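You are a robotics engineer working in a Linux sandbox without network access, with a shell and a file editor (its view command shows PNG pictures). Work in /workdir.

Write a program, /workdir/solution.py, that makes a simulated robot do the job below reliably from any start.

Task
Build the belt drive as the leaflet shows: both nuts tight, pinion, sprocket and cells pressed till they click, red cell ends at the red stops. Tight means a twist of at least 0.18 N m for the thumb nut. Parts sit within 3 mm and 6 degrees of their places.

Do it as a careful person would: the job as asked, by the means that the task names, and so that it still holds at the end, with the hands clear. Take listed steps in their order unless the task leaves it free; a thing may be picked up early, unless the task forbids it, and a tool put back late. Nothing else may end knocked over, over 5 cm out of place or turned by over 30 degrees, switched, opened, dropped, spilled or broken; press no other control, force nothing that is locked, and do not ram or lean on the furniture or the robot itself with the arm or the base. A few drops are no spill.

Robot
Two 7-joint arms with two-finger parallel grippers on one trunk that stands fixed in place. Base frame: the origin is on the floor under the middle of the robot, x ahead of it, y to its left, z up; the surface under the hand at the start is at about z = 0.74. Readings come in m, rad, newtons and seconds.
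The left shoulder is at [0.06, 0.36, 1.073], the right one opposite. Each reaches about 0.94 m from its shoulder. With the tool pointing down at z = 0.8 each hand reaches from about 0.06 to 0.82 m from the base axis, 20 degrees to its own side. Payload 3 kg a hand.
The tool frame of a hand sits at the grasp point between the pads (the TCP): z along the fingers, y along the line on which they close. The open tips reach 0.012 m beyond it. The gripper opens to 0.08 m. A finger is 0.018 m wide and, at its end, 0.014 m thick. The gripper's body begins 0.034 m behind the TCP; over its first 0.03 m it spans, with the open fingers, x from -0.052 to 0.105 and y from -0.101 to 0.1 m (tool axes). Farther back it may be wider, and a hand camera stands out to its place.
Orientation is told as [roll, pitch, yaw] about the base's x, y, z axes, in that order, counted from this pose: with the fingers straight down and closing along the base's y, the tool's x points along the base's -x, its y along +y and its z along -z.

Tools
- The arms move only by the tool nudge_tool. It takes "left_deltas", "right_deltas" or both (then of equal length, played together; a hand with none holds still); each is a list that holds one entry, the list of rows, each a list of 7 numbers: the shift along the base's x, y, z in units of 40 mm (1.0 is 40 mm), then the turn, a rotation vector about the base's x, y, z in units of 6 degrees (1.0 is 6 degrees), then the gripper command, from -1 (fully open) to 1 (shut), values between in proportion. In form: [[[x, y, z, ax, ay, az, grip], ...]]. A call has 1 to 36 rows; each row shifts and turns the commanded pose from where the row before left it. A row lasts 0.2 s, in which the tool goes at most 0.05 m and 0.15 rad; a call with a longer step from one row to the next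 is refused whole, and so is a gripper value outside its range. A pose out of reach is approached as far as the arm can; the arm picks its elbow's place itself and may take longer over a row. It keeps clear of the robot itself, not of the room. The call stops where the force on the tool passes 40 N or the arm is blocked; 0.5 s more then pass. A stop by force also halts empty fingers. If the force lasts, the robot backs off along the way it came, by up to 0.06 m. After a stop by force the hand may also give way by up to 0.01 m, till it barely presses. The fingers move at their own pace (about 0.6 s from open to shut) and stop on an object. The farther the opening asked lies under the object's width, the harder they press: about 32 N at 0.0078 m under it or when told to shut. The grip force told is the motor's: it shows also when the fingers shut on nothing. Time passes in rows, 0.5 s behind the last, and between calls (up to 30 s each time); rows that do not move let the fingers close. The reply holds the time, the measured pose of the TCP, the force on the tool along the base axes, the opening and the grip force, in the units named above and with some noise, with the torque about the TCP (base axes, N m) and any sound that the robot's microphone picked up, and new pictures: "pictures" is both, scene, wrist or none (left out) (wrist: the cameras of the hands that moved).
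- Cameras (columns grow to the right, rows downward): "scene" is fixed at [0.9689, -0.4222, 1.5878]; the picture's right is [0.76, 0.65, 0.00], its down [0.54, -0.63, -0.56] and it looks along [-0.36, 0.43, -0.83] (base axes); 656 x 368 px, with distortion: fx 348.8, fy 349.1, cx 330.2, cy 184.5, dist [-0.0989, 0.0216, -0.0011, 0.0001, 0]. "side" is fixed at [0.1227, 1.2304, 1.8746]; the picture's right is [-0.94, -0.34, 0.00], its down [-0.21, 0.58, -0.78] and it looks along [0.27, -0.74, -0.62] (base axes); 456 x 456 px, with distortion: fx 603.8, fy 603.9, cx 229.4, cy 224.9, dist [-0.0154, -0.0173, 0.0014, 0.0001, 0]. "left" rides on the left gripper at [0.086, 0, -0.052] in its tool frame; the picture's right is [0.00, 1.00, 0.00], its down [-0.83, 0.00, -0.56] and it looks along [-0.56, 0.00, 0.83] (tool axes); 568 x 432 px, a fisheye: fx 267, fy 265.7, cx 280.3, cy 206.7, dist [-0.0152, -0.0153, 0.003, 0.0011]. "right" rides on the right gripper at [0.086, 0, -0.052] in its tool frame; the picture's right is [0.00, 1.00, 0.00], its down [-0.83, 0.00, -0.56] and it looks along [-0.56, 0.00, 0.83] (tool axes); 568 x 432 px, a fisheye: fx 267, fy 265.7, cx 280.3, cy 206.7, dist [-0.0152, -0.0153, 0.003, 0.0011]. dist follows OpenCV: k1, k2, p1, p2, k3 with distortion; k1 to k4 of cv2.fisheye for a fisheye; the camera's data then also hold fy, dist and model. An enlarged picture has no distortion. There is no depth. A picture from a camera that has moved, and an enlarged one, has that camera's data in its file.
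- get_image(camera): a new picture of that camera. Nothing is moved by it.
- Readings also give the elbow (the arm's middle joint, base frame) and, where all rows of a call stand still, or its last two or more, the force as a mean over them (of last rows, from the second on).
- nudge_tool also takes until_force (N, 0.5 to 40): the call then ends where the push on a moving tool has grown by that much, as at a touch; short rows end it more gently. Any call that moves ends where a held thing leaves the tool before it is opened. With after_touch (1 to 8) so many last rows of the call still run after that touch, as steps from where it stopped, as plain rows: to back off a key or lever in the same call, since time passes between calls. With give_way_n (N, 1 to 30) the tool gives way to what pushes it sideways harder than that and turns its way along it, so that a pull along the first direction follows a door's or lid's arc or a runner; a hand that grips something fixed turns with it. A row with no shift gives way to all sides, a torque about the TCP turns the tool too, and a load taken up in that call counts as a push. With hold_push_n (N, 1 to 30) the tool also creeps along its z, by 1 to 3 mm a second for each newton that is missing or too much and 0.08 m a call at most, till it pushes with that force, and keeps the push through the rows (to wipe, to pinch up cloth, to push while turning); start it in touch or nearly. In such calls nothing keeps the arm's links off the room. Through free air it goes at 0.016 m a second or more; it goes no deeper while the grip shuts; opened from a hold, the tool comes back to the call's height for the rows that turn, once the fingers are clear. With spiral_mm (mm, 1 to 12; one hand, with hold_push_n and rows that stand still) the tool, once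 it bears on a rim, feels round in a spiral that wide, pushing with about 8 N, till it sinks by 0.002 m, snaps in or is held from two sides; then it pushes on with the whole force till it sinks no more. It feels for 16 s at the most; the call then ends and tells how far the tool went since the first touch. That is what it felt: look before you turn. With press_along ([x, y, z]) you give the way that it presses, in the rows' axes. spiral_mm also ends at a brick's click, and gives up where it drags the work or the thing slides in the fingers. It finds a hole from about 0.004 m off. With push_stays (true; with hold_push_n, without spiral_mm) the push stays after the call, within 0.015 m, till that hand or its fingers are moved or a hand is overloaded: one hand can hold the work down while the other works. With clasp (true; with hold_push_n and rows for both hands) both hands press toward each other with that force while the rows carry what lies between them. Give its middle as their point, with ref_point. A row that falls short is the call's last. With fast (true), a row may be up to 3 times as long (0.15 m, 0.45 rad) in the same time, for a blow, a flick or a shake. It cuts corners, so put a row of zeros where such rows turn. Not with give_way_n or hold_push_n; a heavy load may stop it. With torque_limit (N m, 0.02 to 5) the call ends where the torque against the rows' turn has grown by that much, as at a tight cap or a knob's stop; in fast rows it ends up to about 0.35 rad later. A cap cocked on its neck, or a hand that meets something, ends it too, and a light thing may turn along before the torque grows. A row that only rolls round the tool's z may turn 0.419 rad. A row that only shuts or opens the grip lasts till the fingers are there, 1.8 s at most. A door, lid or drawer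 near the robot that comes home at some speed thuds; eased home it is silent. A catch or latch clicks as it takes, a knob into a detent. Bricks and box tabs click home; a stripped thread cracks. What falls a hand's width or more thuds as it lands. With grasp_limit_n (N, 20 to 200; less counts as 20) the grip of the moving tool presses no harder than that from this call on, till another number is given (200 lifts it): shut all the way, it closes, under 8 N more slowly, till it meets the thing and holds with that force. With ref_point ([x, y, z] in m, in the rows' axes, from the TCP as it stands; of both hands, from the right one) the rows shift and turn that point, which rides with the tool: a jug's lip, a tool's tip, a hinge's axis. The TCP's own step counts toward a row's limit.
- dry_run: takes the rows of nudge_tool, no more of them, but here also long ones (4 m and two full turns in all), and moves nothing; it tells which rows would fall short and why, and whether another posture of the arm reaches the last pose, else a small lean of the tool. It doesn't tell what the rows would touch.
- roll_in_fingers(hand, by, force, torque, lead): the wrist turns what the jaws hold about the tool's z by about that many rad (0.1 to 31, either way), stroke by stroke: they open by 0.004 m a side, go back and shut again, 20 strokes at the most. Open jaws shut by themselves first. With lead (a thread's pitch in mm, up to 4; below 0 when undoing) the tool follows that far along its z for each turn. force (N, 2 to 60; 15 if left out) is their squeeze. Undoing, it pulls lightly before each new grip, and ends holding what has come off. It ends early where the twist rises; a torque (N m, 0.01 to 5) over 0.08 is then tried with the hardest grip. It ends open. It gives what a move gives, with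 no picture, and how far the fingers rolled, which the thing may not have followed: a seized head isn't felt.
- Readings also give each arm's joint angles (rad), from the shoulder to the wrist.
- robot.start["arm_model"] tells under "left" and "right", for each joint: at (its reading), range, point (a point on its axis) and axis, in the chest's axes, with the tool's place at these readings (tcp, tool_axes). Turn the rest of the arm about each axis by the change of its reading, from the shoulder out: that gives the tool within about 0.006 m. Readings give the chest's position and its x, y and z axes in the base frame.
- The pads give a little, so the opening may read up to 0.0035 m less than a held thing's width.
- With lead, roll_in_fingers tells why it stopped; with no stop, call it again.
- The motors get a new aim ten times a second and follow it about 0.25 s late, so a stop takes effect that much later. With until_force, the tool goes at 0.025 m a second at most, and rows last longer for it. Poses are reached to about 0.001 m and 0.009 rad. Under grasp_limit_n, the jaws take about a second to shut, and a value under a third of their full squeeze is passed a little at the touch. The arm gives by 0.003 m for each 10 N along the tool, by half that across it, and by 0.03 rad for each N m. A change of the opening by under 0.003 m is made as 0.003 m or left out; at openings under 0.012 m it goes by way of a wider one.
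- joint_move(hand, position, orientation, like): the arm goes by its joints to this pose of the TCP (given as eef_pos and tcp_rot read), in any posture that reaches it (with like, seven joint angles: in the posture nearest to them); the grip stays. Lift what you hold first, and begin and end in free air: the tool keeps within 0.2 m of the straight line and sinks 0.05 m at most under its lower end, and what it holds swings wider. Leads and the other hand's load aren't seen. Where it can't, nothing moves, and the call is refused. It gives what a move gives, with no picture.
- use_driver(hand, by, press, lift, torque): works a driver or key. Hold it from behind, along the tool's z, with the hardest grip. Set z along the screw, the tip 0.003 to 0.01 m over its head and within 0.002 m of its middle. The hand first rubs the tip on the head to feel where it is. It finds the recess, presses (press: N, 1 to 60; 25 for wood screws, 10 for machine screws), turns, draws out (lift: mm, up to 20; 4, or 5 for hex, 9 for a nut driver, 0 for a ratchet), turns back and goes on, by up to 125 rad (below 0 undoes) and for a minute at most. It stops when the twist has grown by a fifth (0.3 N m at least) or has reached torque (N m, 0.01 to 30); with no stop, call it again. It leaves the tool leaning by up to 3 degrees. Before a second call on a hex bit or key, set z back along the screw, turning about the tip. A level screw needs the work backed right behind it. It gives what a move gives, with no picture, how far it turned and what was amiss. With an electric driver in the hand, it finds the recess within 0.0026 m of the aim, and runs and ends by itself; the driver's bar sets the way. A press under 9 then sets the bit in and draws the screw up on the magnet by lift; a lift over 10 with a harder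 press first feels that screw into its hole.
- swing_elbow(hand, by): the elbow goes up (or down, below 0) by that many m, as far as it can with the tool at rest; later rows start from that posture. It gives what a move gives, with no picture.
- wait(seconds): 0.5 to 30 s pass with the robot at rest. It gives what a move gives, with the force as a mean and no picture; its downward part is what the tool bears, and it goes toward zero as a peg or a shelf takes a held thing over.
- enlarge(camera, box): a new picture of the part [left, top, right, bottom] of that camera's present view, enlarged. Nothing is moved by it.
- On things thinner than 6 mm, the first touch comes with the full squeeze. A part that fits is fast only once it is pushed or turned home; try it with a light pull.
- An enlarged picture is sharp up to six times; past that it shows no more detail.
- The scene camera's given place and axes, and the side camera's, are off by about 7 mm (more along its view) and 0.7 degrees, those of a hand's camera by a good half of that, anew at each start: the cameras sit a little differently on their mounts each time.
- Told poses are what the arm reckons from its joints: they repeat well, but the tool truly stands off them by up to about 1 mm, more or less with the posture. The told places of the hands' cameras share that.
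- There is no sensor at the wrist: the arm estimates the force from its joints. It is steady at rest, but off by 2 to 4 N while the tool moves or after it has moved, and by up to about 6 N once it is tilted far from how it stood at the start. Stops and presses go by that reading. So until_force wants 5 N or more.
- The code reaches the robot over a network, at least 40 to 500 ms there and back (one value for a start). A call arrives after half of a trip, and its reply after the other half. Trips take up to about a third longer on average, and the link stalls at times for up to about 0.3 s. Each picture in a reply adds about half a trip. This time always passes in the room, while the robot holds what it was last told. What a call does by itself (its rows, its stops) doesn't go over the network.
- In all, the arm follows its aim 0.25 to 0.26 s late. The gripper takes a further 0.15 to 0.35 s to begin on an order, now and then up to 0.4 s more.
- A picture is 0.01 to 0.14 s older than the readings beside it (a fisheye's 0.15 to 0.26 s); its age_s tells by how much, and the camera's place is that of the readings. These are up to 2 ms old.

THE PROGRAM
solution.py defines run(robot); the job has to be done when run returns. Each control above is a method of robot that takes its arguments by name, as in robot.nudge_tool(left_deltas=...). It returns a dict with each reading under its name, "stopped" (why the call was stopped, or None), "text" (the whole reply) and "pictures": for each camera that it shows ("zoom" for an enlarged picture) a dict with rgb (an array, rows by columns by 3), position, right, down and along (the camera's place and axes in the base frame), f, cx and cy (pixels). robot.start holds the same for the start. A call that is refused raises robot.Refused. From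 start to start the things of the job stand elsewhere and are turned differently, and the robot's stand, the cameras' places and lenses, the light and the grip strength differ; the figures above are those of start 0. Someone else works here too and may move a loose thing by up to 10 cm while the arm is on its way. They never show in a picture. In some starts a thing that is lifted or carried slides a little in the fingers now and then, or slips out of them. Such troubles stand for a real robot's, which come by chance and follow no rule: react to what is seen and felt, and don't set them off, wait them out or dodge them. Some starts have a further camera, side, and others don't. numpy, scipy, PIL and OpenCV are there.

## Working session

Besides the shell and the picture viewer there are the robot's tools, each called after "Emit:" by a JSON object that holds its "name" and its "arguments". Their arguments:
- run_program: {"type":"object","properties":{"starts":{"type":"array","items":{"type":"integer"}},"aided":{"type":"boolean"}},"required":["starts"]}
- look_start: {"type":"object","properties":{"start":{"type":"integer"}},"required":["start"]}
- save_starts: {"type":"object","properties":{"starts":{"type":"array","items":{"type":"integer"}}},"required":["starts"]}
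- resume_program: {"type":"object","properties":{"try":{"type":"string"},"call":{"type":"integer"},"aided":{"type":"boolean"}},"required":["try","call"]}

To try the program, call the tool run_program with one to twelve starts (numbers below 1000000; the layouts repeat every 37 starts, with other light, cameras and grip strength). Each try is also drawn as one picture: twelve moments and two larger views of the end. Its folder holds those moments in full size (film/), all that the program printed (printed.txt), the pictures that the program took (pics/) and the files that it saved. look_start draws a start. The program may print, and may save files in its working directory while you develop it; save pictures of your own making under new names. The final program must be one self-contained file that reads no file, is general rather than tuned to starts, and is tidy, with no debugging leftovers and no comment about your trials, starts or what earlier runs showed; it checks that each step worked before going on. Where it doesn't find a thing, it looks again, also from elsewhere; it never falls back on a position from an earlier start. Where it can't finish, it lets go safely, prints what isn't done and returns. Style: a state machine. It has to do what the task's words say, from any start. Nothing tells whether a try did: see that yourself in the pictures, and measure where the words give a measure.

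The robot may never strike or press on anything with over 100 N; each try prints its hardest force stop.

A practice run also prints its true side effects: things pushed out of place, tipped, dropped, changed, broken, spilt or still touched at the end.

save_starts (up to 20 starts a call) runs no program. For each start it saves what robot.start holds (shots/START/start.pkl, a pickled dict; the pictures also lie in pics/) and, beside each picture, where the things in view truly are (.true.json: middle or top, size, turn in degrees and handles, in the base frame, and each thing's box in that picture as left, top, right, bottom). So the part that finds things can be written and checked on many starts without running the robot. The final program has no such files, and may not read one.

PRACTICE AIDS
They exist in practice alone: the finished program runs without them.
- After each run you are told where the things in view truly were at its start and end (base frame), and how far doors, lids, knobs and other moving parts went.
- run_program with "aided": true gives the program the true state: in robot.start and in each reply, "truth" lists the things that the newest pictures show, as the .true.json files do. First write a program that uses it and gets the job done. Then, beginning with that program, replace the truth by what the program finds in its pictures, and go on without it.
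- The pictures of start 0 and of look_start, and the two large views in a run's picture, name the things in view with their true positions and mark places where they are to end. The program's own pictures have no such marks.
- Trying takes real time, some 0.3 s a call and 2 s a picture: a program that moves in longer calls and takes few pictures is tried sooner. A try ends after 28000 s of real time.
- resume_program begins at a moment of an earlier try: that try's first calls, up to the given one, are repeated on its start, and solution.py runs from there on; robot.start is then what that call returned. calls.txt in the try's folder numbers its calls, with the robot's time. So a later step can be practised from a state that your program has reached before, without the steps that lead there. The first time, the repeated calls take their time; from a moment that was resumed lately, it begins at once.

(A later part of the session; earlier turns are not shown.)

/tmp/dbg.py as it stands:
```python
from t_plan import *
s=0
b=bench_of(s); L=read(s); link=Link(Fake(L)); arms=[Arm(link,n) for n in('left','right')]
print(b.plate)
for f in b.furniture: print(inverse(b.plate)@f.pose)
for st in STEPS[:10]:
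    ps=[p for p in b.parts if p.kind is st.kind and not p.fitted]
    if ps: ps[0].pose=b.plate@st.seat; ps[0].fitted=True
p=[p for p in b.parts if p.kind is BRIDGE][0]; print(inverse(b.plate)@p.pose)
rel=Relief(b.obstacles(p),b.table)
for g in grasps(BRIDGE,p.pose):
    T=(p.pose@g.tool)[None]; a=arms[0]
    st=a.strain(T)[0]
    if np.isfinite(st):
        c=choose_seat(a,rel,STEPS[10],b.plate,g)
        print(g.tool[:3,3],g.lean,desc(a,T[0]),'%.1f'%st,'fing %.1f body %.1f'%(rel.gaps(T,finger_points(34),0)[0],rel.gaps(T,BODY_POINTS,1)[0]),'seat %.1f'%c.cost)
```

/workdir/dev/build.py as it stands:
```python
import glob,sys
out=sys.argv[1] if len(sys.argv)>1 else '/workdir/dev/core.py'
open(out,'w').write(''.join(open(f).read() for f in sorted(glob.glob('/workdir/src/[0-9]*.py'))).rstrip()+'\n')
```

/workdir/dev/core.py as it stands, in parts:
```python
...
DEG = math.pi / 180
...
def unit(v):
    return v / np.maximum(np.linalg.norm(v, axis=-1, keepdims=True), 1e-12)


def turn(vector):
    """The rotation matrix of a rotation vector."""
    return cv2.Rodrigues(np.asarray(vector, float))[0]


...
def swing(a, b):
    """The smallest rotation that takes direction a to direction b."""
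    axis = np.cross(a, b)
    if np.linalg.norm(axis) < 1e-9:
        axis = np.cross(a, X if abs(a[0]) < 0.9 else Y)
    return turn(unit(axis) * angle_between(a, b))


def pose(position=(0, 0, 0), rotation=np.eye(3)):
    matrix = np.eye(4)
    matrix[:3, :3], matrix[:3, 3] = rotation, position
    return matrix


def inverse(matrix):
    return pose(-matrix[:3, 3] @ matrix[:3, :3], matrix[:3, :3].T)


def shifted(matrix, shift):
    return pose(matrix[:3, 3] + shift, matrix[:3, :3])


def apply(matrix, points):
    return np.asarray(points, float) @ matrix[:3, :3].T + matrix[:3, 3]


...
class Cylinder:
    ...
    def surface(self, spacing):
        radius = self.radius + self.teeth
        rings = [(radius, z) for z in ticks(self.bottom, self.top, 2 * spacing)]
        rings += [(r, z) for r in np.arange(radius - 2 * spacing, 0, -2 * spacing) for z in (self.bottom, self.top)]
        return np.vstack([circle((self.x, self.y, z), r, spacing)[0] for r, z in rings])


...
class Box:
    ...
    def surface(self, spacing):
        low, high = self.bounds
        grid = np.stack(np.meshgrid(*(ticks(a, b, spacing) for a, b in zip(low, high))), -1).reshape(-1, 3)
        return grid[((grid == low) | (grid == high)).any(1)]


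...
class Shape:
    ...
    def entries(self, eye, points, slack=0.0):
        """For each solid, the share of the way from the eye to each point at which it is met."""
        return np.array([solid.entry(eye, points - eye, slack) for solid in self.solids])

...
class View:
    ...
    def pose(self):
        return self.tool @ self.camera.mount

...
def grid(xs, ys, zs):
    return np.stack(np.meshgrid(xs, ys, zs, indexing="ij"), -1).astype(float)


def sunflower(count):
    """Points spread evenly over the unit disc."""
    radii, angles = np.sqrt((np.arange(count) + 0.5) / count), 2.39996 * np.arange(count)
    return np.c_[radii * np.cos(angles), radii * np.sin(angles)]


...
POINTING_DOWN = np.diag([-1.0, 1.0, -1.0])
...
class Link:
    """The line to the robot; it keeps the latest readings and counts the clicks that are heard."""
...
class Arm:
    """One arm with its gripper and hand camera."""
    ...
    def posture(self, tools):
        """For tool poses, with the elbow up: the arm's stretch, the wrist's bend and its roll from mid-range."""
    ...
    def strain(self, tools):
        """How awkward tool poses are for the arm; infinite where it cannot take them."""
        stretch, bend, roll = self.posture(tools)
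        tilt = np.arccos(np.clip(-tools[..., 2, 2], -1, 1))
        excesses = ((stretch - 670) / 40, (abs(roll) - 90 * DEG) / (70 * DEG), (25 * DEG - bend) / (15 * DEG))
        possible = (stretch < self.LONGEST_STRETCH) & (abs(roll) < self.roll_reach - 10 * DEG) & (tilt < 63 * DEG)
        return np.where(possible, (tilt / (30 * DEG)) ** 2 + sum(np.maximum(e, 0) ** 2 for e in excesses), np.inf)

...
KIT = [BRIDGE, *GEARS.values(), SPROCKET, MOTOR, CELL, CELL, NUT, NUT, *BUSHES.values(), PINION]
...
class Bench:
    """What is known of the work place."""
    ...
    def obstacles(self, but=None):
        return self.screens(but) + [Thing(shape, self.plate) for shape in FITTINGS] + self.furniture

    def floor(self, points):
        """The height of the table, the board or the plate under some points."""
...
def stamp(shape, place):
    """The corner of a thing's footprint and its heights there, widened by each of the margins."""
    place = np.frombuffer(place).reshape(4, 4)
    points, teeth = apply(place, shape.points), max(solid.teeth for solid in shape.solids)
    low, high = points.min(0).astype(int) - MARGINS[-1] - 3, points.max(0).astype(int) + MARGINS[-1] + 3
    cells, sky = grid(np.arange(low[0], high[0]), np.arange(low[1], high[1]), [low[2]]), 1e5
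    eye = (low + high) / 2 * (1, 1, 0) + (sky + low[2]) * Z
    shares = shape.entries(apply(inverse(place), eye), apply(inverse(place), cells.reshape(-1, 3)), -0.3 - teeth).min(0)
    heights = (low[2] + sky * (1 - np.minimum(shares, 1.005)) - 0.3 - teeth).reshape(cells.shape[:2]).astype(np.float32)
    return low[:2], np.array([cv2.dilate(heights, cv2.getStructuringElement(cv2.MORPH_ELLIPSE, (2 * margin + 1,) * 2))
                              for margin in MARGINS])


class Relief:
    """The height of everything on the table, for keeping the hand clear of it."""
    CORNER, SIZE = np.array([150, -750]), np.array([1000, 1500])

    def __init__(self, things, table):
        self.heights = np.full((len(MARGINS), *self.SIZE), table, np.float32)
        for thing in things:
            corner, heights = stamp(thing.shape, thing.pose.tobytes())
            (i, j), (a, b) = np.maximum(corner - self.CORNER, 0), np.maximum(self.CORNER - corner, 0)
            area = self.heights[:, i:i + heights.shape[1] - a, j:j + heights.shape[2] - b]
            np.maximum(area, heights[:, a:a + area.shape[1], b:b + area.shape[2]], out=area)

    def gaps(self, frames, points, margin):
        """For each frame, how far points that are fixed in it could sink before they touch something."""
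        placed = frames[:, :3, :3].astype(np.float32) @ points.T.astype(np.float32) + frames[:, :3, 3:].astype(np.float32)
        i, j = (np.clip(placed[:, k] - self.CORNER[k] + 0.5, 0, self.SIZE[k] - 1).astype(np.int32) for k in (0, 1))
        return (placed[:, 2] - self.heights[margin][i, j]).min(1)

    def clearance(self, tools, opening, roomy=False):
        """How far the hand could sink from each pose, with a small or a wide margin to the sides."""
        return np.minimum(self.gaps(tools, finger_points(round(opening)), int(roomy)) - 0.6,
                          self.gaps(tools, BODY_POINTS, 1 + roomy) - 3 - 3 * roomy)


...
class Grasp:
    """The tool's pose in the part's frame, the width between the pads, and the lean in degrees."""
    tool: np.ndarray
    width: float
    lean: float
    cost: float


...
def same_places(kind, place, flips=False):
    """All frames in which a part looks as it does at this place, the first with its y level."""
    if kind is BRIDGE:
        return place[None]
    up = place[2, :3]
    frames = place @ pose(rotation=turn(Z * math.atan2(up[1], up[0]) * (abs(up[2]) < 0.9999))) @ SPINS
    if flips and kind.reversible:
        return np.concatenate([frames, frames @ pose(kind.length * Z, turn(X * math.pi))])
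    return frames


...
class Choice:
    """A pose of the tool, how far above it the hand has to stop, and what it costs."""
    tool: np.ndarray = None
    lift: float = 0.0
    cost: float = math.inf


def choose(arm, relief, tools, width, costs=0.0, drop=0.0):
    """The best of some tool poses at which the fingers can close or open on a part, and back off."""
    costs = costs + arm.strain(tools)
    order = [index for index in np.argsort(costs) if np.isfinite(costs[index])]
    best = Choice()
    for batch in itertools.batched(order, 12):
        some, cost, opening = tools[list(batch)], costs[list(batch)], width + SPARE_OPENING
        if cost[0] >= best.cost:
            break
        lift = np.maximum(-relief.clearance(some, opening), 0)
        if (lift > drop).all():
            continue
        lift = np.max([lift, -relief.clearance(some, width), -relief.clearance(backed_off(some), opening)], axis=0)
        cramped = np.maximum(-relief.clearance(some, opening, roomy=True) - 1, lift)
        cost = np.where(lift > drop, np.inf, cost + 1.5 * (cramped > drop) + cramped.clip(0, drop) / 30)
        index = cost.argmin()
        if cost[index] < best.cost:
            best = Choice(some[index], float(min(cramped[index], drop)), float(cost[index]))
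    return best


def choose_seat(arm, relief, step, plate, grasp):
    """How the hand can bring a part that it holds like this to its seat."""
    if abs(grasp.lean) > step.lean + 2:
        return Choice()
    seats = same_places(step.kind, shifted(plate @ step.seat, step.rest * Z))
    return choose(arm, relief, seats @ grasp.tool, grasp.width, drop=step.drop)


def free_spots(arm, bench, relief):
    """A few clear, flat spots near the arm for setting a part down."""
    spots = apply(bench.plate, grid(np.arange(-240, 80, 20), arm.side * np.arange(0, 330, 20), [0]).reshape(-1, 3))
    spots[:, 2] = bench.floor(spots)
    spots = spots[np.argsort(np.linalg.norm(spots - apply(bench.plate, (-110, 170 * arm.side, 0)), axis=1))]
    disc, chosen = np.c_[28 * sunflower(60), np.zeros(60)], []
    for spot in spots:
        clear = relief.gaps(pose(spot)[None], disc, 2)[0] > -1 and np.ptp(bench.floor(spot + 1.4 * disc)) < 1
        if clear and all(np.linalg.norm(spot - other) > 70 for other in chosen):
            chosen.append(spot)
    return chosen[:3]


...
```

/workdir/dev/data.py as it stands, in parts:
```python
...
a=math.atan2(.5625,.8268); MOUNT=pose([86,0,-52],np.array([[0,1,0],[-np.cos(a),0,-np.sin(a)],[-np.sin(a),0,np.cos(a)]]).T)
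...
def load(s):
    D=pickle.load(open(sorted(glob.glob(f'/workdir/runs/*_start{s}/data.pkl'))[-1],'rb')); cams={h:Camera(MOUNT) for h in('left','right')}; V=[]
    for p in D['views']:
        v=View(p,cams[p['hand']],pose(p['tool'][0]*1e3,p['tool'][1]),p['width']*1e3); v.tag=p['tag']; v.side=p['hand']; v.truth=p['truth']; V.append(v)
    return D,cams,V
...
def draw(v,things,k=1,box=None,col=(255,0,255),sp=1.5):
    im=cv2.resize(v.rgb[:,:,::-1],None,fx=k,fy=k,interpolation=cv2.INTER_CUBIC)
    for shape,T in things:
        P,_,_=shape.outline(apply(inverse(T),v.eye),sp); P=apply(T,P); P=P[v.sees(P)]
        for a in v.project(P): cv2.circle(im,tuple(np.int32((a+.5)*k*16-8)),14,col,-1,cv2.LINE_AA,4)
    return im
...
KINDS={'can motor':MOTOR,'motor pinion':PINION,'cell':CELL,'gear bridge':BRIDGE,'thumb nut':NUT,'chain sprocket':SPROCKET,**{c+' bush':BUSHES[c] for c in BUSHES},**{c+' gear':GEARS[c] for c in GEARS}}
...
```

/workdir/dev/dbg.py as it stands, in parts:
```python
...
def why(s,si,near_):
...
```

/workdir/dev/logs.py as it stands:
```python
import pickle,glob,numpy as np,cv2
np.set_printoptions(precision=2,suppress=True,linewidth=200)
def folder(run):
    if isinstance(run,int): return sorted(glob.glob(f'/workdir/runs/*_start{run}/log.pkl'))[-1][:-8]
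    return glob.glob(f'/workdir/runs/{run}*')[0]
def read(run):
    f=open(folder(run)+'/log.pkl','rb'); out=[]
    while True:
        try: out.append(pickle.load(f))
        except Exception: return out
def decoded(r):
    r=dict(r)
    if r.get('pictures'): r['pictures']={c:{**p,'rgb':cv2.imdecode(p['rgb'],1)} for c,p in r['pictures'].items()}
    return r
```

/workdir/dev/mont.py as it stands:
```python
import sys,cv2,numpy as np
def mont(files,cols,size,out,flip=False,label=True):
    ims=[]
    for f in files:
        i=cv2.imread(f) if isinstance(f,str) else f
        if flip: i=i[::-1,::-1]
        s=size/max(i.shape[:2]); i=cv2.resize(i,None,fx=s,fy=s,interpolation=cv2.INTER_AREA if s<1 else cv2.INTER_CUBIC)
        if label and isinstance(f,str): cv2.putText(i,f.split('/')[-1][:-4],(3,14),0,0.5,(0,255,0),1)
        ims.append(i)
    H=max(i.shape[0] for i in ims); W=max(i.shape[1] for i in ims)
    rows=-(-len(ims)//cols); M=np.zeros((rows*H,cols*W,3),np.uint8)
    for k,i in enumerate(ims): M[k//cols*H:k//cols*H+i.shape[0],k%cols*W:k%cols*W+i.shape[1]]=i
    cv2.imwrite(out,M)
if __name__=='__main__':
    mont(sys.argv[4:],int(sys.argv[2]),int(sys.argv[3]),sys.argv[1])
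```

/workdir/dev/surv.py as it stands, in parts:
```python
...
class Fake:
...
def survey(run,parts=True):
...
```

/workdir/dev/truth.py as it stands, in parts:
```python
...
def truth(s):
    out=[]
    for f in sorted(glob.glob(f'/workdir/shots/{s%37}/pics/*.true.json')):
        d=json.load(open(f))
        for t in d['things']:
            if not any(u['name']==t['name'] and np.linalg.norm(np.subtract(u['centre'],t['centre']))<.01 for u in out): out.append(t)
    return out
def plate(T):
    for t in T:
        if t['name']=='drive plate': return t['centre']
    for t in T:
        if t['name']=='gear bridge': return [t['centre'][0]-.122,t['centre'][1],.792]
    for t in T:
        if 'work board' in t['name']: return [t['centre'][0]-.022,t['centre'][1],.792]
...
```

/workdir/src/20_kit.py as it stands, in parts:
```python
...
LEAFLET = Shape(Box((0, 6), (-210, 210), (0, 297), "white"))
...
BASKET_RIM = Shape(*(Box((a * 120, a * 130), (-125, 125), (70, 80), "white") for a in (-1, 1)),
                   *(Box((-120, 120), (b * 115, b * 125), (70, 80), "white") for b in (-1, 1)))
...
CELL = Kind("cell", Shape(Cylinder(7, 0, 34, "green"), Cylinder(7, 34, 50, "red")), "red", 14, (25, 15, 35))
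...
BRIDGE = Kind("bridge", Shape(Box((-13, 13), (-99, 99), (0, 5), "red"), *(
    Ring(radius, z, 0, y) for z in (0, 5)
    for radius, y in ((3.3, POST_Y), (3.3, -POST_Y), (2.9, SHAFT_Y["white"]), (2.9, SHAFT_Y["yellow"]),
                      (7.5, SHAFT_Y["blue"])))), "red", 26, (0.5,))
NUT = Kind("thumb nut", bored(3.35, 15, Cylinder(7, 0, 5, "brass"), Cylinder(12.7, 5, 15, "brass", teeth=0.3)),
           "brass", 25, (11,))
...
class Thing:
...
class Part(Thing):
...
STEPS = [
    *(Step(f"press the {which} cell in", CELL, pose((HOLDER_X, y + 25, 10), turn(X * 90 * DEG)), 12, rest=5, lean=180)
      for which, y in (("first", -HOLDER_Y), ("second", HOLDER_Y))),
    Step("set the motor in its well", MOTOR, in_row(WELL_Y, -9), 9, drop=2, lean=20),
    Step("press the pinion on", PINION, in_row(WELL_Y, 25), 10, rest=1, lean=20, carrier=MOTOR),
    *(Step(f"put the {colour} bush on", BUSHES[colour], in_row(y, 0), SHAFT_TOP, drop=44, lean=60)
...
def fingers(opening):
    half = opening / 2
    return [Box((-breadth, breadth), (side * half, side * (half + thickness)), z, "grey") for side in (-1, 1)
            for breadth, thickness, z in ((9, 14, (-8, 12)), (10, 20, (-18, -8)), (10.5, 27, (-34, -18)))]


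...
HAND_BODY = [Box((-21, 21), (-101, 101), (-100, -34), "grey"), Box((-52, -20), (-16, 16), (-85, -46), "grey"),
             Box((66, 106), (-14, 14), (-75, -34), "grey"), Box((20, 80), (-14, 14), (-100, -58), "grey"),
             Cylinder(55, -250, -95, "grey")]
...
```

```bash
cd /workdir && cat > src/60_plan.py <<'E'
# ------------------------------------------------------------------------------ planning

MARGINS = (1, 2, 4, 12)
# How wide a berth the fingers and the gripper's body give to things, and the body's berth below.
TIGHT, FAIR, ROOMY = (1, 2, 1), (1, 4, 3), (4, 12, 6)
SPARE_OPENING, PAD_CENTRE, BACK_OFF = 8, 7, 20
STAGING_COST = 12
BODY_POINTS = np.vstack([solid.surface(5) for solid in HAND_BODY])
SPINS = np.array([pose(rotation=turn(Z * angle * DEG)) for angle in np.arange(0, 360, 7.5)])


@functools.lru_cache(maxsize=32)
def finger_points(opening):
    points = np.vstack([solid.surface(2.5) for solid in fingers(opening)])
    return points[(points[:, 2] > -9) | (abs(points[:, 1]) > opening / 2 + 13)]


@functools.lru_cache(maxsize=48)
def stamp(shape, place):
    """The corner of a thing's footprint and its heights there, widened by each of the margins."""
    place = np.frombuffer(place).reshape(4, 4)
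    points, teeth = apply(place, shape.points), max(solid.teeth for solid in shape.solids)
    low, high = points.min(0).astype(int) - MARGINS[-1] - 3, points.max(0).astype(int) + MARGINS[-1] + 3
    cells, sky = grid(np.arange(low[0], high[0]), np.arange(low[1], high[1]), [low[2]]), 1e5
    eye = (low + high) / 2 * (1, 1, 0) + (sky + low[2]) * Z
    shares = shape.entries(apply(inverse(place), eye), apply(inverse(place), cells.reshape(-1, 3)), -0.3 - teeth).min(0)
    heights = (low[2] + sky * (1 - np.minimum(shares, 1.005)) - 0.3 - teeth).reshape(cells.shape[:2]).astype(np.float32)
    return low[:2], np.array([cv2.dilate(heights, cv2.getStructuringElement(cv2.MORPH_ELLIPSE, (2 * margin + 1,) * 2))
                              for margin in MARGINS])


class Relief:
    """The height of everything on the table, for keeping the hand clear of it."""
    CORNER, SIZE = np.array([150, -750]), np.array([1000, 1500])

    def __init__(self, things, table):
        self.heights = np.full((len(MARGINS), *self.SIZE), table, np.float32)
        for thing in things:
            corner, heights = stamp(thing.shape, thing.pose.tobytes())
            (i, j), (a, b) = np.maximum(corner - self.CORNER, 0), np.maximum(self.CORNER - corner, 0)
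            area = self.heights[:, i:i + heights.shape[1] - a, j:j + heights.shape[2] - b]
            np.maximum(area, heights[:, a:a + area.shape[1], b:b + area.shape[2]], out=area)

    def gaps(self, frames, points, margin):
        """For each frame, how far points that are fixed in it could sink before they touch something."""
        frames = frames.astype(np.float32)
        placed = frames[:, :3, :3] @ points.T.astype(np.float32) + frames[:, :3, 3:]
        i, j = (np.clip(placed[:, k] - self.CORNER[k] + 0.5, 0, self.SIZE[k] - 1).astype(np.int32) for k in (0, 1))
        return (placed[:, 2] - self.heights[MARGINS.index(margin)][i, j]).min(1)

    def clearance(self, tools, opening, berth):
        """How far the hand could sink from each pose."""
        return np.minimum(self.gaps(tools, finger_points(round(opening)), berth[0]) - 0.6,
                          self.gaps(tools, BODY_POINTS, berth[1]) - berth[2])


@dataclass(frozen=True, eq=False)
class Grasp:
    """The tool's pose in the part's frame, the width between the pads, and the lean in degrees.

    With a skew, the closing pads first turn the lying part by that much about the vertical.
    """
    tool: np.ndarray
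    width: float
    lean: float
    cost: float = 0.0
    skew: float = 0.0

    @property
    def opening(self):
        return (self.width + 18 * abs(math.sin(self.skew))) / math.cos(self.skew) + SPARE_OPENING


def pinch(contact, attitude):
    return pose(contact, attitude @ POINTING_DOWN) @ pose(-PAD_CENTRE * Z)


def dip(lean, room):
    """How far leaning fingers are drawn back, so that their corners clear what lies under them."""
    return max(0.0, (12 - PAD_CENTRE) * abs(math.cos(lean * DEG)) + 9 * abs(math.sin(lean * DEG)) - room + 1.5)


def bridge_grasps():
    for y, yaw, lean, roll in itertools.product((0, 25, -25, 47, -47), (90, -90), range(-30, 31, 10), (0, 6, -6)):
        attitude = turn(Y * roll * DEG) @ turn(Z * yaw * DEG) @ turn(Y * lean * DEG)
        contact = (0, y, BRIDGE.heights[0] + dip(lean, 7))
        yield Grasp(pinch(contact, attitude), BRIDGE.width, lean, (y / 70) ** 2 + abs(roll) / 4)


def standing_grasps(kind, upright):
    most = 30 if kind.disc else 170
    for (rank, height), lean in itertools.product(enumerate(kind.heights), range(-most, most + 1, 10)):
        if upright or kind.reversible:
            contact = height + dip(lean, height - kind.disc)
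        else:
            contact = height - dip(lean, kind.length - height)
        yield Grasp(pinch(contact * Z, turn(Y * lean * DEG)), kind.width, lean, 0.5 * rank)


def lying_grasps(kind):
    slender = kind.length > 2 * kind.width
    skews = (0, 20, -20, 35, -35, 48, -48) if slender else (0,)
    for (rank, height), lean, back, skew in itertools.product(enumerate(kind.heights), range(-170, 171, 10), (0, 2.5), skews):
        if not (skew and (back or abs(height - kind.length / 2) > 1)):
            contact = (np.sign(lean) * max(back, dip(lean - 90, kind.width / 2)), 0, height)
            cost = 0.5 * rank + back + abs(skew) / 8
            yield Grasp(pinch(contact, turn(Y * lean * DEG)), kind.width, lean, cost, skew * DEG)
    if slender:
        for back, aside, yaw in itertools.product((3, 6), (0, 4, -4), (90, -90)):
            attitude = turn(Y * 90 * DEG) @ turn(Z * yaw * DEG)
            yield Grasp(pinch((back, aside, kind.length / 2), attitude), kind.length, math.inf, (back + abs(aside)) / 2)


def grasps(kind, place):
    if kind is BRIDGE:
        return bridge_grasps()
    return standing_grasps(kind, place[2, 2] > 0) if abs(place[2, 2]) > 0.75 else lying_grasps(kind)


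def same_places(kind, place, flips=False):
    """All frames in which a part looks as it does at this place, the first with its y level."""
    if kind is BRIDGE:
        return place[None]
    up = place[2, :3]
    frames = place @ pose(rotation=turn(Z * math.atan2(up[1], up[0]) * (abs(up[2]) < 0.9999))) @ SPINS
    if flips and kind.reversible:
        return np.concatenate([frames, frames @ pose(kind.length * Z, turn(X * math.pi))])
    return frames


def turned_about(point, rotation):
    return pose(point - rotation @ point, rotation)


def backed_off(tools, distance=BACK_OFF):
    return tools @ pose(-distance * Z)


def near(tools, tool, distance, angle):
    return ((np.linalg.norm(tools[..., :3, 3] - tool[:3, 3], axis=-1) < distance)
            & ((tools[..., :3, :3] * tool[:3, :3]).sum((-1, -2)) > 1 + 2 * math.cos(angle)))


@dataclass
class Choice:
    """A pose of the tool, how far above it the hand has to stop, and what it costs."""
    tool: np.ndarray = None
    lift: float = 0.0
    cost: float = math.inf


def choose(arm, relief, tools, grasp, costs=0.0, drop=0.0):
    """The best of some tool poses at which the fingers can close or open on a part, and back off."""
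    def needed_lift(some, berth):
        return np.max([np.zeros(len(some)), -relief.clearance(some, grasp.opening, berth),
                       -relief.clearance(some, grasp.width, berth),
                       -relief.clearance(backed_off(some), grasp.opening, berth)], axis=0)

    costs = costs + arm.strain(tools)
    order = np.argsort(costs)[:np.isfinite(costs).sum()]
    order = order[relief.gaps(tools[order], finger_points(round(grasp.opening)), TIGHT[0]) > -drop]
    best = Choice()
    for batch in map(list, itertools.batched(order, 8)):
        if costs[batch[0]] >= best.cost:
            break
        for berth, extra in ((TIGHT, 5.0), (FAIR, 1.5), (ROOMY, 0.0)):
            lift = needed_lift(tools[batch], berth)
            cost = np.where(lift > drop, np.inf, costs[batch] + extra + lift / 30)
            index = cost.argmin()
            if cost[index] < best.cost:
                best = Choice(tools[batch[index]], float(lift[index]), float(cost[index]))
            if np.isinf(cost[index]):
                break
    return best


def choose_seat(arm, relief, step, seat, grasp):
    """How the hand can bring a part that it holds like this to its seat."""
    if abs(grasp.lean) > step.lean + 2:
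        return Choice()
    seats = same_places(step.kind, shifted(seat, step.rest * Z))
    return choose(arm, relief, seats @ grasp.tool, Grasp(grasp.tool, grasp.width, grasp.lean), drop=step.drop)


def free_spots(arm, bench, relief):
    """A few clear, flat spots near the arm for setting a part down."""
    spots = apply(bench.plate, grid(np.arange(-240, 80, 20), arm.side * np.arange(0, 330, 20), [0]).reshape(-1, 3))
    spots[:, 2] = bench.floor(spots)
    spots = spots[np.argsort(np.linalg.norm(spots - apply(bench.plate, (-110, 170 * arm.side, 0)), axis=1))]
    disc, chosen = np.c_[28 * sunflower(60), np.zeros(60)], []
    for spot in spots:
        clear = relief.gaps(pose(spot)[None], disc, 12)[0] > -1 and np.ptp(bench.floor(spot + 1.4 * disc)) < 1
        if clear and all(np.linalg.norm(spot - other) > 70 for other in chosen):
            chosen.append(spot)
    return chosen[:3]


def choose_stage(arm, relief, kind, spots, grasp):
    """How the hand can set a part down to take it anew: so that it will right itself, or else lying."""
    tilts = [] if kind is CELL else [(0, 0)]
    if kind not in (CELL, BRIDGE):
        tipping = math.atan2(kind.shape.solids[0].radius, kind.length / 2)
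        tilts += [(share * tipping, 4 * abs(share)) for share in (0.3, -0.3, 0.55, -0.55)]
    if kind is not BRIDGE:
        tilts += [(side * 90 * DEG, 3 if kind is CELL else 3 + STAGING_COST) for side in (-1, 1)]
    places, costs = [], []
    for spot, (tilt, cost) in itertools.product(spots, tilts):
        offsets = (kind.shape.points - kind.shape.middle) @ turn(Y * tilt).T
        place = pose(-offsets[:, 2].min() * Z, turn(Y * tilt)) @ pose(-kind.shape.middle)
        places.append(pose(spot) @ SPINS[::3] @ place)
        costs += [cost] * len(SPINS[::3])
    if not places:
        return Choice()
    tools = np.concatenate(places) @ grasp.tool
    return choose(arm, relief, tools, Grasp(grasp.tool, grasp.width, grasp.lean), np.array(costs), drop=1.0)


@dataclass
class Plan:
    part: Part = None
    arm: Arm = None
    grasp: Grasp = None
    pick: np.ndarray = None
    cost: float = math.inf


def plan_pick(arms, bench, part, step=None, spoiled=(), ignored=None):
    """The best way to pick a part up: for the step's seat if that can be done, else for setting it down anew.

    A hand that is already near a pose gets that one for choice; spoiled poses are avoided.
    """
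    relief = Relief([thing for thing in bench.obstacles(but=part) if thing is not ignored], bench.table)
    frames, best = same_places(part.kind, part.pose, flips=True), Plan(part)
    for arm in arms:
        spots, here = free_spots(arm, bench, relief), arm.pose
        far_side = 1.5 * (arm.side * apply(inverse(bench.plate), part.middle)[1] < -20)
        for grasp in sorted(grasps(part.kind, part.pose), key=lambda grasp: grasp.cost + abs(grasp.lean) / 100):
            if grasp.cost + far_side >= best.cost:
                continue
            tools = turned_about(part.middle, turn(Z * grasp.skew)) @ frames @ grasp.tool
            costs = grasp.cost + far_side + 1.0 * ~near(tools, here, 90, 10 * DEG)
            for tool in spoiled:
                costs = costs + 8.0 * near(tools, tool, 8, 20 * DEG)
            if (costs + arm.strain(tools)).min() >= best.cost:
                continue
            pick = choose(arm, relief, tools, grasp, costs)
            if pick.cost >= best.cost:
                continue
            cost = pick.cost + (choose_seat(arm, relief, step, bench.plate @ step.seat, grasp).cost if step else math.inf)
            if pick.cost + STAGING_COST < min(cost, best.cost):
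                cost = min(cost, pick.cost + STAGING_COST + choose_stage(arm, relief, part.kind, spots, grasp).cost)
            if cost < best.cost:
                best = Plan(part, arm, grasp, pick.tool, cost)
    return best


E
cat > dev/t_plan.py <<'E'
from surv import *
def bench_of(s):
    P,F,parts,log=pickle.load(open(f'/tmp/surv{s}.pkl','rb')); b=Bench(P); K={k.name:k for k in KIT}
    b.furniture=[Thing(LEAFLET if l else BASKET_RIM,p) for l,p in F]; b.parts=[Part(K[n].shape,p,K[n]) for n,p in parts]
    T=truth(s)
    for p in b.parts:
        t=min((t for t in T if KINDS.get(t['name']) is p.kind),key=lambda t:np.linalg.norm(np.array(t['centre'])*1e3-p.middle)); R=p.pose[:3,:3]; ax=R[:,2]
        if t['tilt']<2 and p.kind is not CELL: R=swing(ax,Z)@R
        elif abs(ax[2])<.15 and t['tilt']!=78: R=swing(ax,unit(ax*(1,1,0)))@R
        p.pose=pose(np.array(t['centre'])*1e3+(0,0,P[2,3]-761)-R@p.shape.middle,R)
    return b
def desc(a,T): 
    st,be,ro=a.posture(T); z=T[:3,2]; return 'tilt %2.0f st %3.0f ro %4.0f'%(math.degrees(math.acos(min(1,-z[2]))),st,ro/DEG)
if __name__=='__main__':
  for s in map(int,sys.argv[1:]):
    b=bench_of(s); L=read(s); link=Link(Fake(L)); arms=[Arm(link,n) for n in('left','right')]; t0=time.time()
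    for step in STEPS:
        ps=[p for p in b.parts if p.kind is step.kind and not p.fitted]
        if not ps: print(s,step.title,'MISSING'); continue
        for it in range(3):
            pl=min((plan_pick(arms,b,p,step) for p in ps),key=lambda p:p.cost); p=pl.part
            if pl.arm is None: print(s,step.title,'NO PLAN',apply(inverse(b.plate),p.middle),p.pose[:3,2]); break
            rel=Relief(b.obstacles(p),b.table); c=choose_seat(pl.arm,rel,step,b.plate@step.seat,pl.grasp); direct=c.tool is not None
            if not direct: c=choose_stage(pl.arm,rel,p.kind,free_spots(pl.arm,b,rel),pl.grasp)
            if pl.cost>4 or len(sys.argv)==2: print(s,p.kind.name.ljust(12),pl.arm.name[0],'cost %4.1f lean %4.0f skew %3.0f'%(pl.cost,pl.grasp.lean,pl.grasp.skew/DEG),'| pick',desc(pl.arm,pl.pick),'|','seat ' if direct else 'STAGE',desc(pl.arm,c.tool),'lift %.0f'%c.lift,pl.grasp.tool[:3,3] if p.kind is BRIDGE else '')
            if direct: break
            q=c.tool@inverse(pl.grasp.tool); ax=q[:3,2]; R=swing(ax,Z)@q[:3,:3] if ax[2]>.5 else q[:3,:3]; m=apply(q,p.shape.middle); p.pose=pose(m-R@p.shape.middle,R); p.pose[2,3]+=b.floor(m)-apply(p.pose,p.shape.points)[:,2].min()
        p.pose=b.plate@step.seat; p.fitted=True
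    print(s,'time %.0f'%(time.time()-t0))
E
python3 dev/build.py && cd dev && python3 t_plan.py 0 5 9 15 17 23 24 28 29 30 35; python3 - <<'E'
from t_plan import *
P,F,parts,log=pickle.load(open(f'/tmp/surv0.pkl','rb'))
for n,p in parts:
    if n=='cell': print(apply(inverse(P)@p,CELL.shape.middle),p[:3,2])
E
```

```text
0 press the first cell in NO PLAN [ 160.88 -326.87   -5.  ] [0.89 0.45 0.  ]
0 cell         r cost 22.8 lean  inf skew   0 | pick tilt 45 st 666 ro  -17 | STAGE tilt  0 st 534 ro   64 lift 0 
0 bridge       l cost  6.7 lean  -10 skew   0 | pick tilt 10 st 678 ro  -34 | seat  tilt 10 st 581 ro  -35 lift 0 [-0.   48.22  8.38]
0 time 6
5 cell         r cost  6.4 lean   80 skew -20 | pick tilt 10 st 698 ro   35 | seat  tilt 18 st 574 ro   -4 lift 0 
5 bridge       l cost  5.2 lean  -10 skew   0 | pick tilt 12 st 697 ro  -33 | seat  tilt 12 st 601 ro  -34 lift 0 [ 0.72 48.22  8.34]
5 thumb nut    l cost 29.5 lean  -60 skew   0 | pick tilt 14 st 691 ro   25 | STAGE tilt 30 st 388 ro   18 lift 0 
5 thumb nut    l cost 18.3 lean  -40 skew   0 | pick tilt 50 st 399 ro   30 | STAGE tilt 16 st 476 ro  -84 lift 0 
5 thumb nut    l cost 32.1 lean  -60 skew   0 | pick tilt  7 st 699 ro   47 | STAGE tilt 30 st 386 ro   17 lift 0 
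5 thumb nut    l cost 18.3 lean  -40 skew   0 | pick tilt 50 st 399 ro   30 | STAGE tilt 16 st 476 ro  -84 lift 0 
5 time 15
9 cell         r cost 19.1 lean  inf skew   0 | pick tilt  9 st 634 ro  -89 | STAGE tilt  0 st 505 ro   53 lift 0 
9 press the second cell in NO PLAN [ 151.15 -326.15   -5.  ] [ 0.97 -0.23  0.  ]
9 motor        l cost 18.0 lean  -40 skew   0 | pick tilt 50 st 492 ro   19 | STAGE tilt 30 st 483 ro  -84 lift 0 
9 put the bridge on NO PLAN [121.98  -0.17   0.  ] [ 0. -0.  1.]
9 thumb nut    l cost 15.2 lean  -10 skew   0 | pick tilt 10 st 698 ro   64 | STAGE tilt 10 st 495 ro  -64 lift 0 
9 time 13
15 cell         r cost  8.1 lean   90 skew  48 | pick tilt  0 st 545 ro -141 | seat  tilt 15 st 523 ro    8 lift 0 
15 cell         r cost 23.5 lean  inf skew   0 | pick tilt 30 st 670 ro   -5 | STAGE tilt  0 st 523 ro   60 lift 0 
15 motor        l cost 18.0 lean  -40 skew   0 | pick tilt 50 st 385 ro   37 | STAGE tilt 30 st 471 ro  -87 lift 0 
15 bridge       l cost  7.0 lean  -10 skew   0 | pick tilt 10 st 694 ro  -30 | seat  tilt 10 st 600 ro  -30 lift 0 [-0.   48.22  8.38]
15 thumb nut    l cost 14.7 lean   10 skew   0 | pick tilt 10 st 624 ro   87 | STAGE tilt 10 st 506 ro   60 lift 0 
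15 time 10
17 cell         r cost  6.3 lean   80 skew -20 | pick tilt 10 st 669 ro  130 | seat  tilt 18 st 574 ro   -4 lift 0 
17 motor        l cost  4.0 lean    0 skew   0 | pick tilt  0 st 537 ro  -87 | seat  tilt  0 st 593 ro  -15 lift 1 
17 white bush   l cost  8.5 lean  -50 skew   0 | pick tilt 40 st 401 ro   52 | seat  tilt 50 st 589 ro  -88 lift 43 
17 bridge       l cost  5.2 lean  -10 skew   0 | pick tilt 12 st 698 ro  -33 | seat  tilt 12 st 601 ro  -34 lift 0 [ 0.72 48.22  8.34]
17 time 6
23 cell         r cost  8.8 lean   80 skew -48 | pick tilt 10 st 655 ro  120 | seat  tilt 18 st 531 ro  -15 lift 0 
23 cell         r cost 19.1 lean  inf skew   0 | pick tilt  0 st 632 ro   59 | STAGE tilt  0 st 454 ro   -7 lift 0 
23 blue bush    l cost 17.4 lean  -50 skew -20 | pick tilt 48 st 646 ro   80 | seat  tilt 50 st 655 ro  -83 lift 37 
23 bridge       l cost  5.2 lean  -10 skew   0 | pick tilt 12 st 698 ro  -33 | seat  tilt 12 st 602 ro  -34 lift 0 [ 0.72 48.22  8.34]
23 time 6
24 press the second cell in NO PLAN [ 206.   -331.22  -14.  ] [-0.44 -0.9   0.  ]
24 put the bridge on NO PLAN [121.82  -0.26   0.  ] [-0. -0.  1.]
24 thumb nut    l cost 15.3 lean   30 skew   0 | pick tilt 30 st 692 ro  -89 | STAGE tilt 30 st 605 ro   61 lift 0 
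24 time 6
28 cell         r cost 21.1 lean  inf skew   0 | pick tilt 15 st 694 ro   38 | STAGE tilt  0 st 533 ro   87 lift 0 
28 blue bush    l cost 11.5 lean  -50 skew   0 | pick tilt 40 st 630 ro   26 | seat  tilt 50 st 673 ro  -84 lift 36 
28 bridge       l cost  5.2 lean  -10 skew   0 | pick tilt 12 st 698 ro  -34 | seat  tilt 12 st 601 ro  -34 lift 0 [ 0.72 48.22  8.34]
28 time 7
29 cell         r cost  4.4 lean  110 skew   0 | pick tilt 20 st 698 ro -130 | seat  tilt 25 st 662 ro   16 lift 0 
29 cell         r cost 20.0 lean  inf skew   0 | pick tilt 23 st 696 ro  -12 | STAGE tilt  0 st 522 ro   16 lift 0 
29 motor        l cost 18.0 lean  -40 skew   0 | pick tilt 50 st 422 ro   34 | STAGE tilt 30 st 482 ro  -82 lift 0 
29 put the bridge on NO PLAN [122.14   0.54   0.  ] [ 0. -0.  1.]
29 thumb nut    l cost 13.2 lean  -10 skew   0 | pick tilt 10 st 676 ro   49 | STAGE tilt 10 st 500 ro  -56 lift 0 
29 time 11
30 cell         r cost 10.8 lean   90 skew -35 | pick tilt  0 st 612 ro  -55 | seat  tilt 15 st 536 ro    9 lift 0 
30 blue bush    l cost 10.8 lean  -60 skew   0 | pick tilt 30 st 664 ro  -87 | seat  tilt 60 st 614 ro  -96 lift 43 
30 put the bridge on NO PLAN [122.39  -0.55   0.  ] [ 0. -0.  1.]
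30 thumb nut    l cost 13.2 lean  -10 skew   0 | pick tilt 10 st 661 ro   70 | STAGE tilt 10 st 506 ro  -82 lift 0 
30 time 9
35 cell         r cost  5.7 lean  -90 skew   0 | pick tilt  0 st 681 ro  -12 | seat  tilt 22 st 540 ro -145 lift 0 
35 cell         r cost 16.0 lean  120 skew -48 | pick tilt 30 st 604 ro  -18 | seat  tilt 37 st 659 ro   31 lift 0 
35 bridge       l cost  8.7 lean  -10 skew   0 | pick tilt 12 st 697 ro  -33 | seat  tilt 12 st 600 ro  -34 lift 0 [ 0.72 48.22  8.34]
35 time 6
[ 159.07 -327.68   -5.25] [ 0.89  0.45 -0.09]
[ 158.67 -327.56   -4.59] [ 0.89  0.44 -0.1 ]
```

```bash
cd /workdir/dev && cat > dbg2.py <<'E'
from t_plan import *
import core
for s in (9,29):
    b=bench_of(s); L=read(s); link=Link(Fake(L)); arms=[Arm(link,n) for n in('left','right')]
    for st in STEPS[:10]:
        ps=[p for p in b.parts if p.kind is st.kind and not p.fitted]
        if ps: ps[0].pose=b.plate@st.seat; ps[0].fitted=True
    p=[p for p in b.parts if p.kind is BRIDGE][0]; rel=Relief(b.obstacles(p),b.table); out=[]
    for y,yaw,lean,roll in itertools.product((47,-47,50,-50,80,85,90,-80,-85,-90),(90,-90),range(-60,61,5),(0,6,-6,12,-12)):
        T=(p.pose@pinch((0,y,.5+dip(lean,7)),turn(Y*roll*DEG)@turn(Z*yaw*DEG)@turn(Y*lean*DEG)))[None]
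        c=[rel.clearance(T,34,be)[0] for be in (TIGHT,FAIR,ROOMY)]
        if c[0]>0:
            for a in arms:
                st,be,ro=a.posture(T[0])
                if st<730 and abs(ro)<160*DEG: out.append((st,a.name,y,yaw,lean,roll,np.round(c),round(ro/DEG)))
    out.sort(key=lambda o:o[0]); print(s)
    for o in out[:12]+[o for o in out if abs(o[2])<60][:5]: print('%.0f'%o[0],*o[1:])
E
python3 dbg2.py
```

```text
9
647 right -90 -90 40 -6 [  1.   1. -46.] 100
649 right -90 -90 45 -6 [  1.   1. -26.] 96
650 right -85 -90 45 -6 [  1.   1. -47.] 96
653 right -90 -90 50 -6 [  0.  -2. -16.] 93
659 right -90 -90 40 0 [  1.  -4. -36.] 108
670 left 90 90 35 -6 [  1. -22. -46.] 115
670 left 90 90 40 -6 [  1.   1. -43.] 109
671 left 90 90 45 -6 [  1.   1. -26.] 104
672 left 85 90 45 -6 [  1.   1. -47.] 104
673 left 90 90 50 -6 [ 1.  1. -3.] 99
674 left 85 90 50 -6 [  1.   1. -45.] 100
675 left 80 90 50 -6 [  1. -24. -49.] 100
714 left 47 90 10 0 [  0.  -9. -44.] 155
714 left 47 -90 -10 0 [  0.  -9. -44.] -25
29
687 left 90 90 35 -6 [  1. -22. -46.] 110
689 left 90 90 40 -6 [  1.   1. -43.] 107
692 left 90 90 45 -6 [  1.   1. -26.] 103
693 left 85 90 45 -6 [  1.   1. -47.] 104
696 left 90 90 50 -6 [1. 1. 1.] 101
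696 left 85 90 50 -6 [  1.   1. -45.] 101
696 left 80 90 50 -6 [  1. -24. -49.] 101
701 left 90 90 35 0 [  4. -12. -35.] 118
703 left 90 90 40 0 [  4.   4. -33.] 115
705 left 90 90 45 0 [  4.   4. -16.] 112
705 left 85 90 45 0 [  4.   4. -37.] 112
707 left 90 90 50 0 [4. 4. 3.] 109
712 left 47 90 10 0 [  0.  -9. -44.] 143
712 left 47 -90 -10 0 [  0.  -9. -44.] -37
```

```bash
cd /workdir/dev && cat > dbg2.py <<'E'
from t_plan import *
s=5
b=bench_of(s); L=read(s); link=Link(Fake(L)); arms=[Arm(link,n) for n in('left','right')]
for st in STEPS[:11]:
    ps=[p for p in b.parts if p.kind is st.kind and not p.fitted]
    if ps: ps[0].pose=b.plate@st.seat; ps[0].fitted=True
p=[p for p in b.parts if p.kind is NUT][0]; rel=Relief(b.obstacles(p),b.table); a=arms[0]
sp=free_spots(a,b,rel); print([apply(inverse(b.plate),x) for x in sp])
for g in grasps(NUT,p.pose):
    if -70<=g.lean<=-40:
        c=choose_stage(a,rel,NUT,sp,g); print(g.lean,g.tool[:3,3],c.cost,desc(a,c.tool),(c.tool@inverse(g.tool))[:3,2], c.lift)
E
python3 dbg2.py; python3 - <<'E'
from dbg import *
why(9,0,(151,-326)); why(24,0,(206,-331))
E
```

```text
[array([-80., 180., -12.]), array([-180.,  160.,  -21.]), array([-180.,  240.,  -21.])]
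-70 [-6.58  0.   13.39] 15.444444444444445 tilt 20 st 534 ro   54 [1. 0. 0.] 0.0
-70 [-9.08  0.   13.39] 15.444444444444445 tilt 20 st 533 ro   54 [1. 0. 0.] 0.0
-60 [-6.06  0.   14.5 ] 16.0 tilt 30 st 388 ro   18 [-0.71 -0.71 -0.  ] 0.0
-60 [-8.56  0.   14.5 ] 16.0 tilt 30 st 386 ro   17 [-0.71 -0.71 -0.  ] 0.0
-50 [-5.36  0.   15.5 ] 3.5590308214318744 tilt 26 st 430 ro -106 [ 0.28 -0.28  0.92] 0.0
-50 [-7.86  0.   15.5 ] 3.55648341550285 tilt 26 st 429 ro -106 [ 0.28 -0.28  0.92] 0.0
-40 [-4.5   0.   16.36] 2.4965243091640166 tilt 16 st 476 ro  -84 [-0.15 -0.37  0.92] 0.0
-40 [-7.    0.   16.36] 2.4965243091640166 tilt 16 st 477 ro  -84 [-0.15 -0.37  0.92] 0.0
== 9 cell [ 151.15 -326.15   -5.  ] [ 0.97 -0.23  0.  ] furn [array([ 204.38, -120.48,  -17.  ]), array([ 119.9 , -487.08,  -21.  ])] []Traceback (most recent call last):
  File "<stdin>", line 2, in <module>
  File "/workdir/dev/dbg.py", line 15, in why
    f=rel.gaps(T,finger_points(round(g.width+8)),0)-.6; bo=rel.gaps(T,BODY_POINTS,1)-3; b0=rel.gaps(T,BODY_POINTS,0)-1
      ~~~~~~~~^^^^^^^^^^^^^^^^^^^^^^^^^^^^^^^^^^^^^
  File "/workdir/dev/core.py", line 1089, in gaps
    return (placed[:, 2] - self.heights[MARGINS.index(margin)][i, j]).min(1)
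                                        ~~~~~~~~~~~~~^^^^^^^^
ValueError: tuple.index(x): x not in tuple
```

```bash
cd /workdir/dev && python3 - <<'E'
from surv import *
ims=[]
for s in (9,24):
    b,A,V,N=survey(s,False)
    for i in (6,7): ims.append(draw(N[i],[(t.shape,t.pose) for t in b.furniture],sp=6))
mont(ims,2,700,'/tmp/a.png')
E
```

```text
(no output)
```

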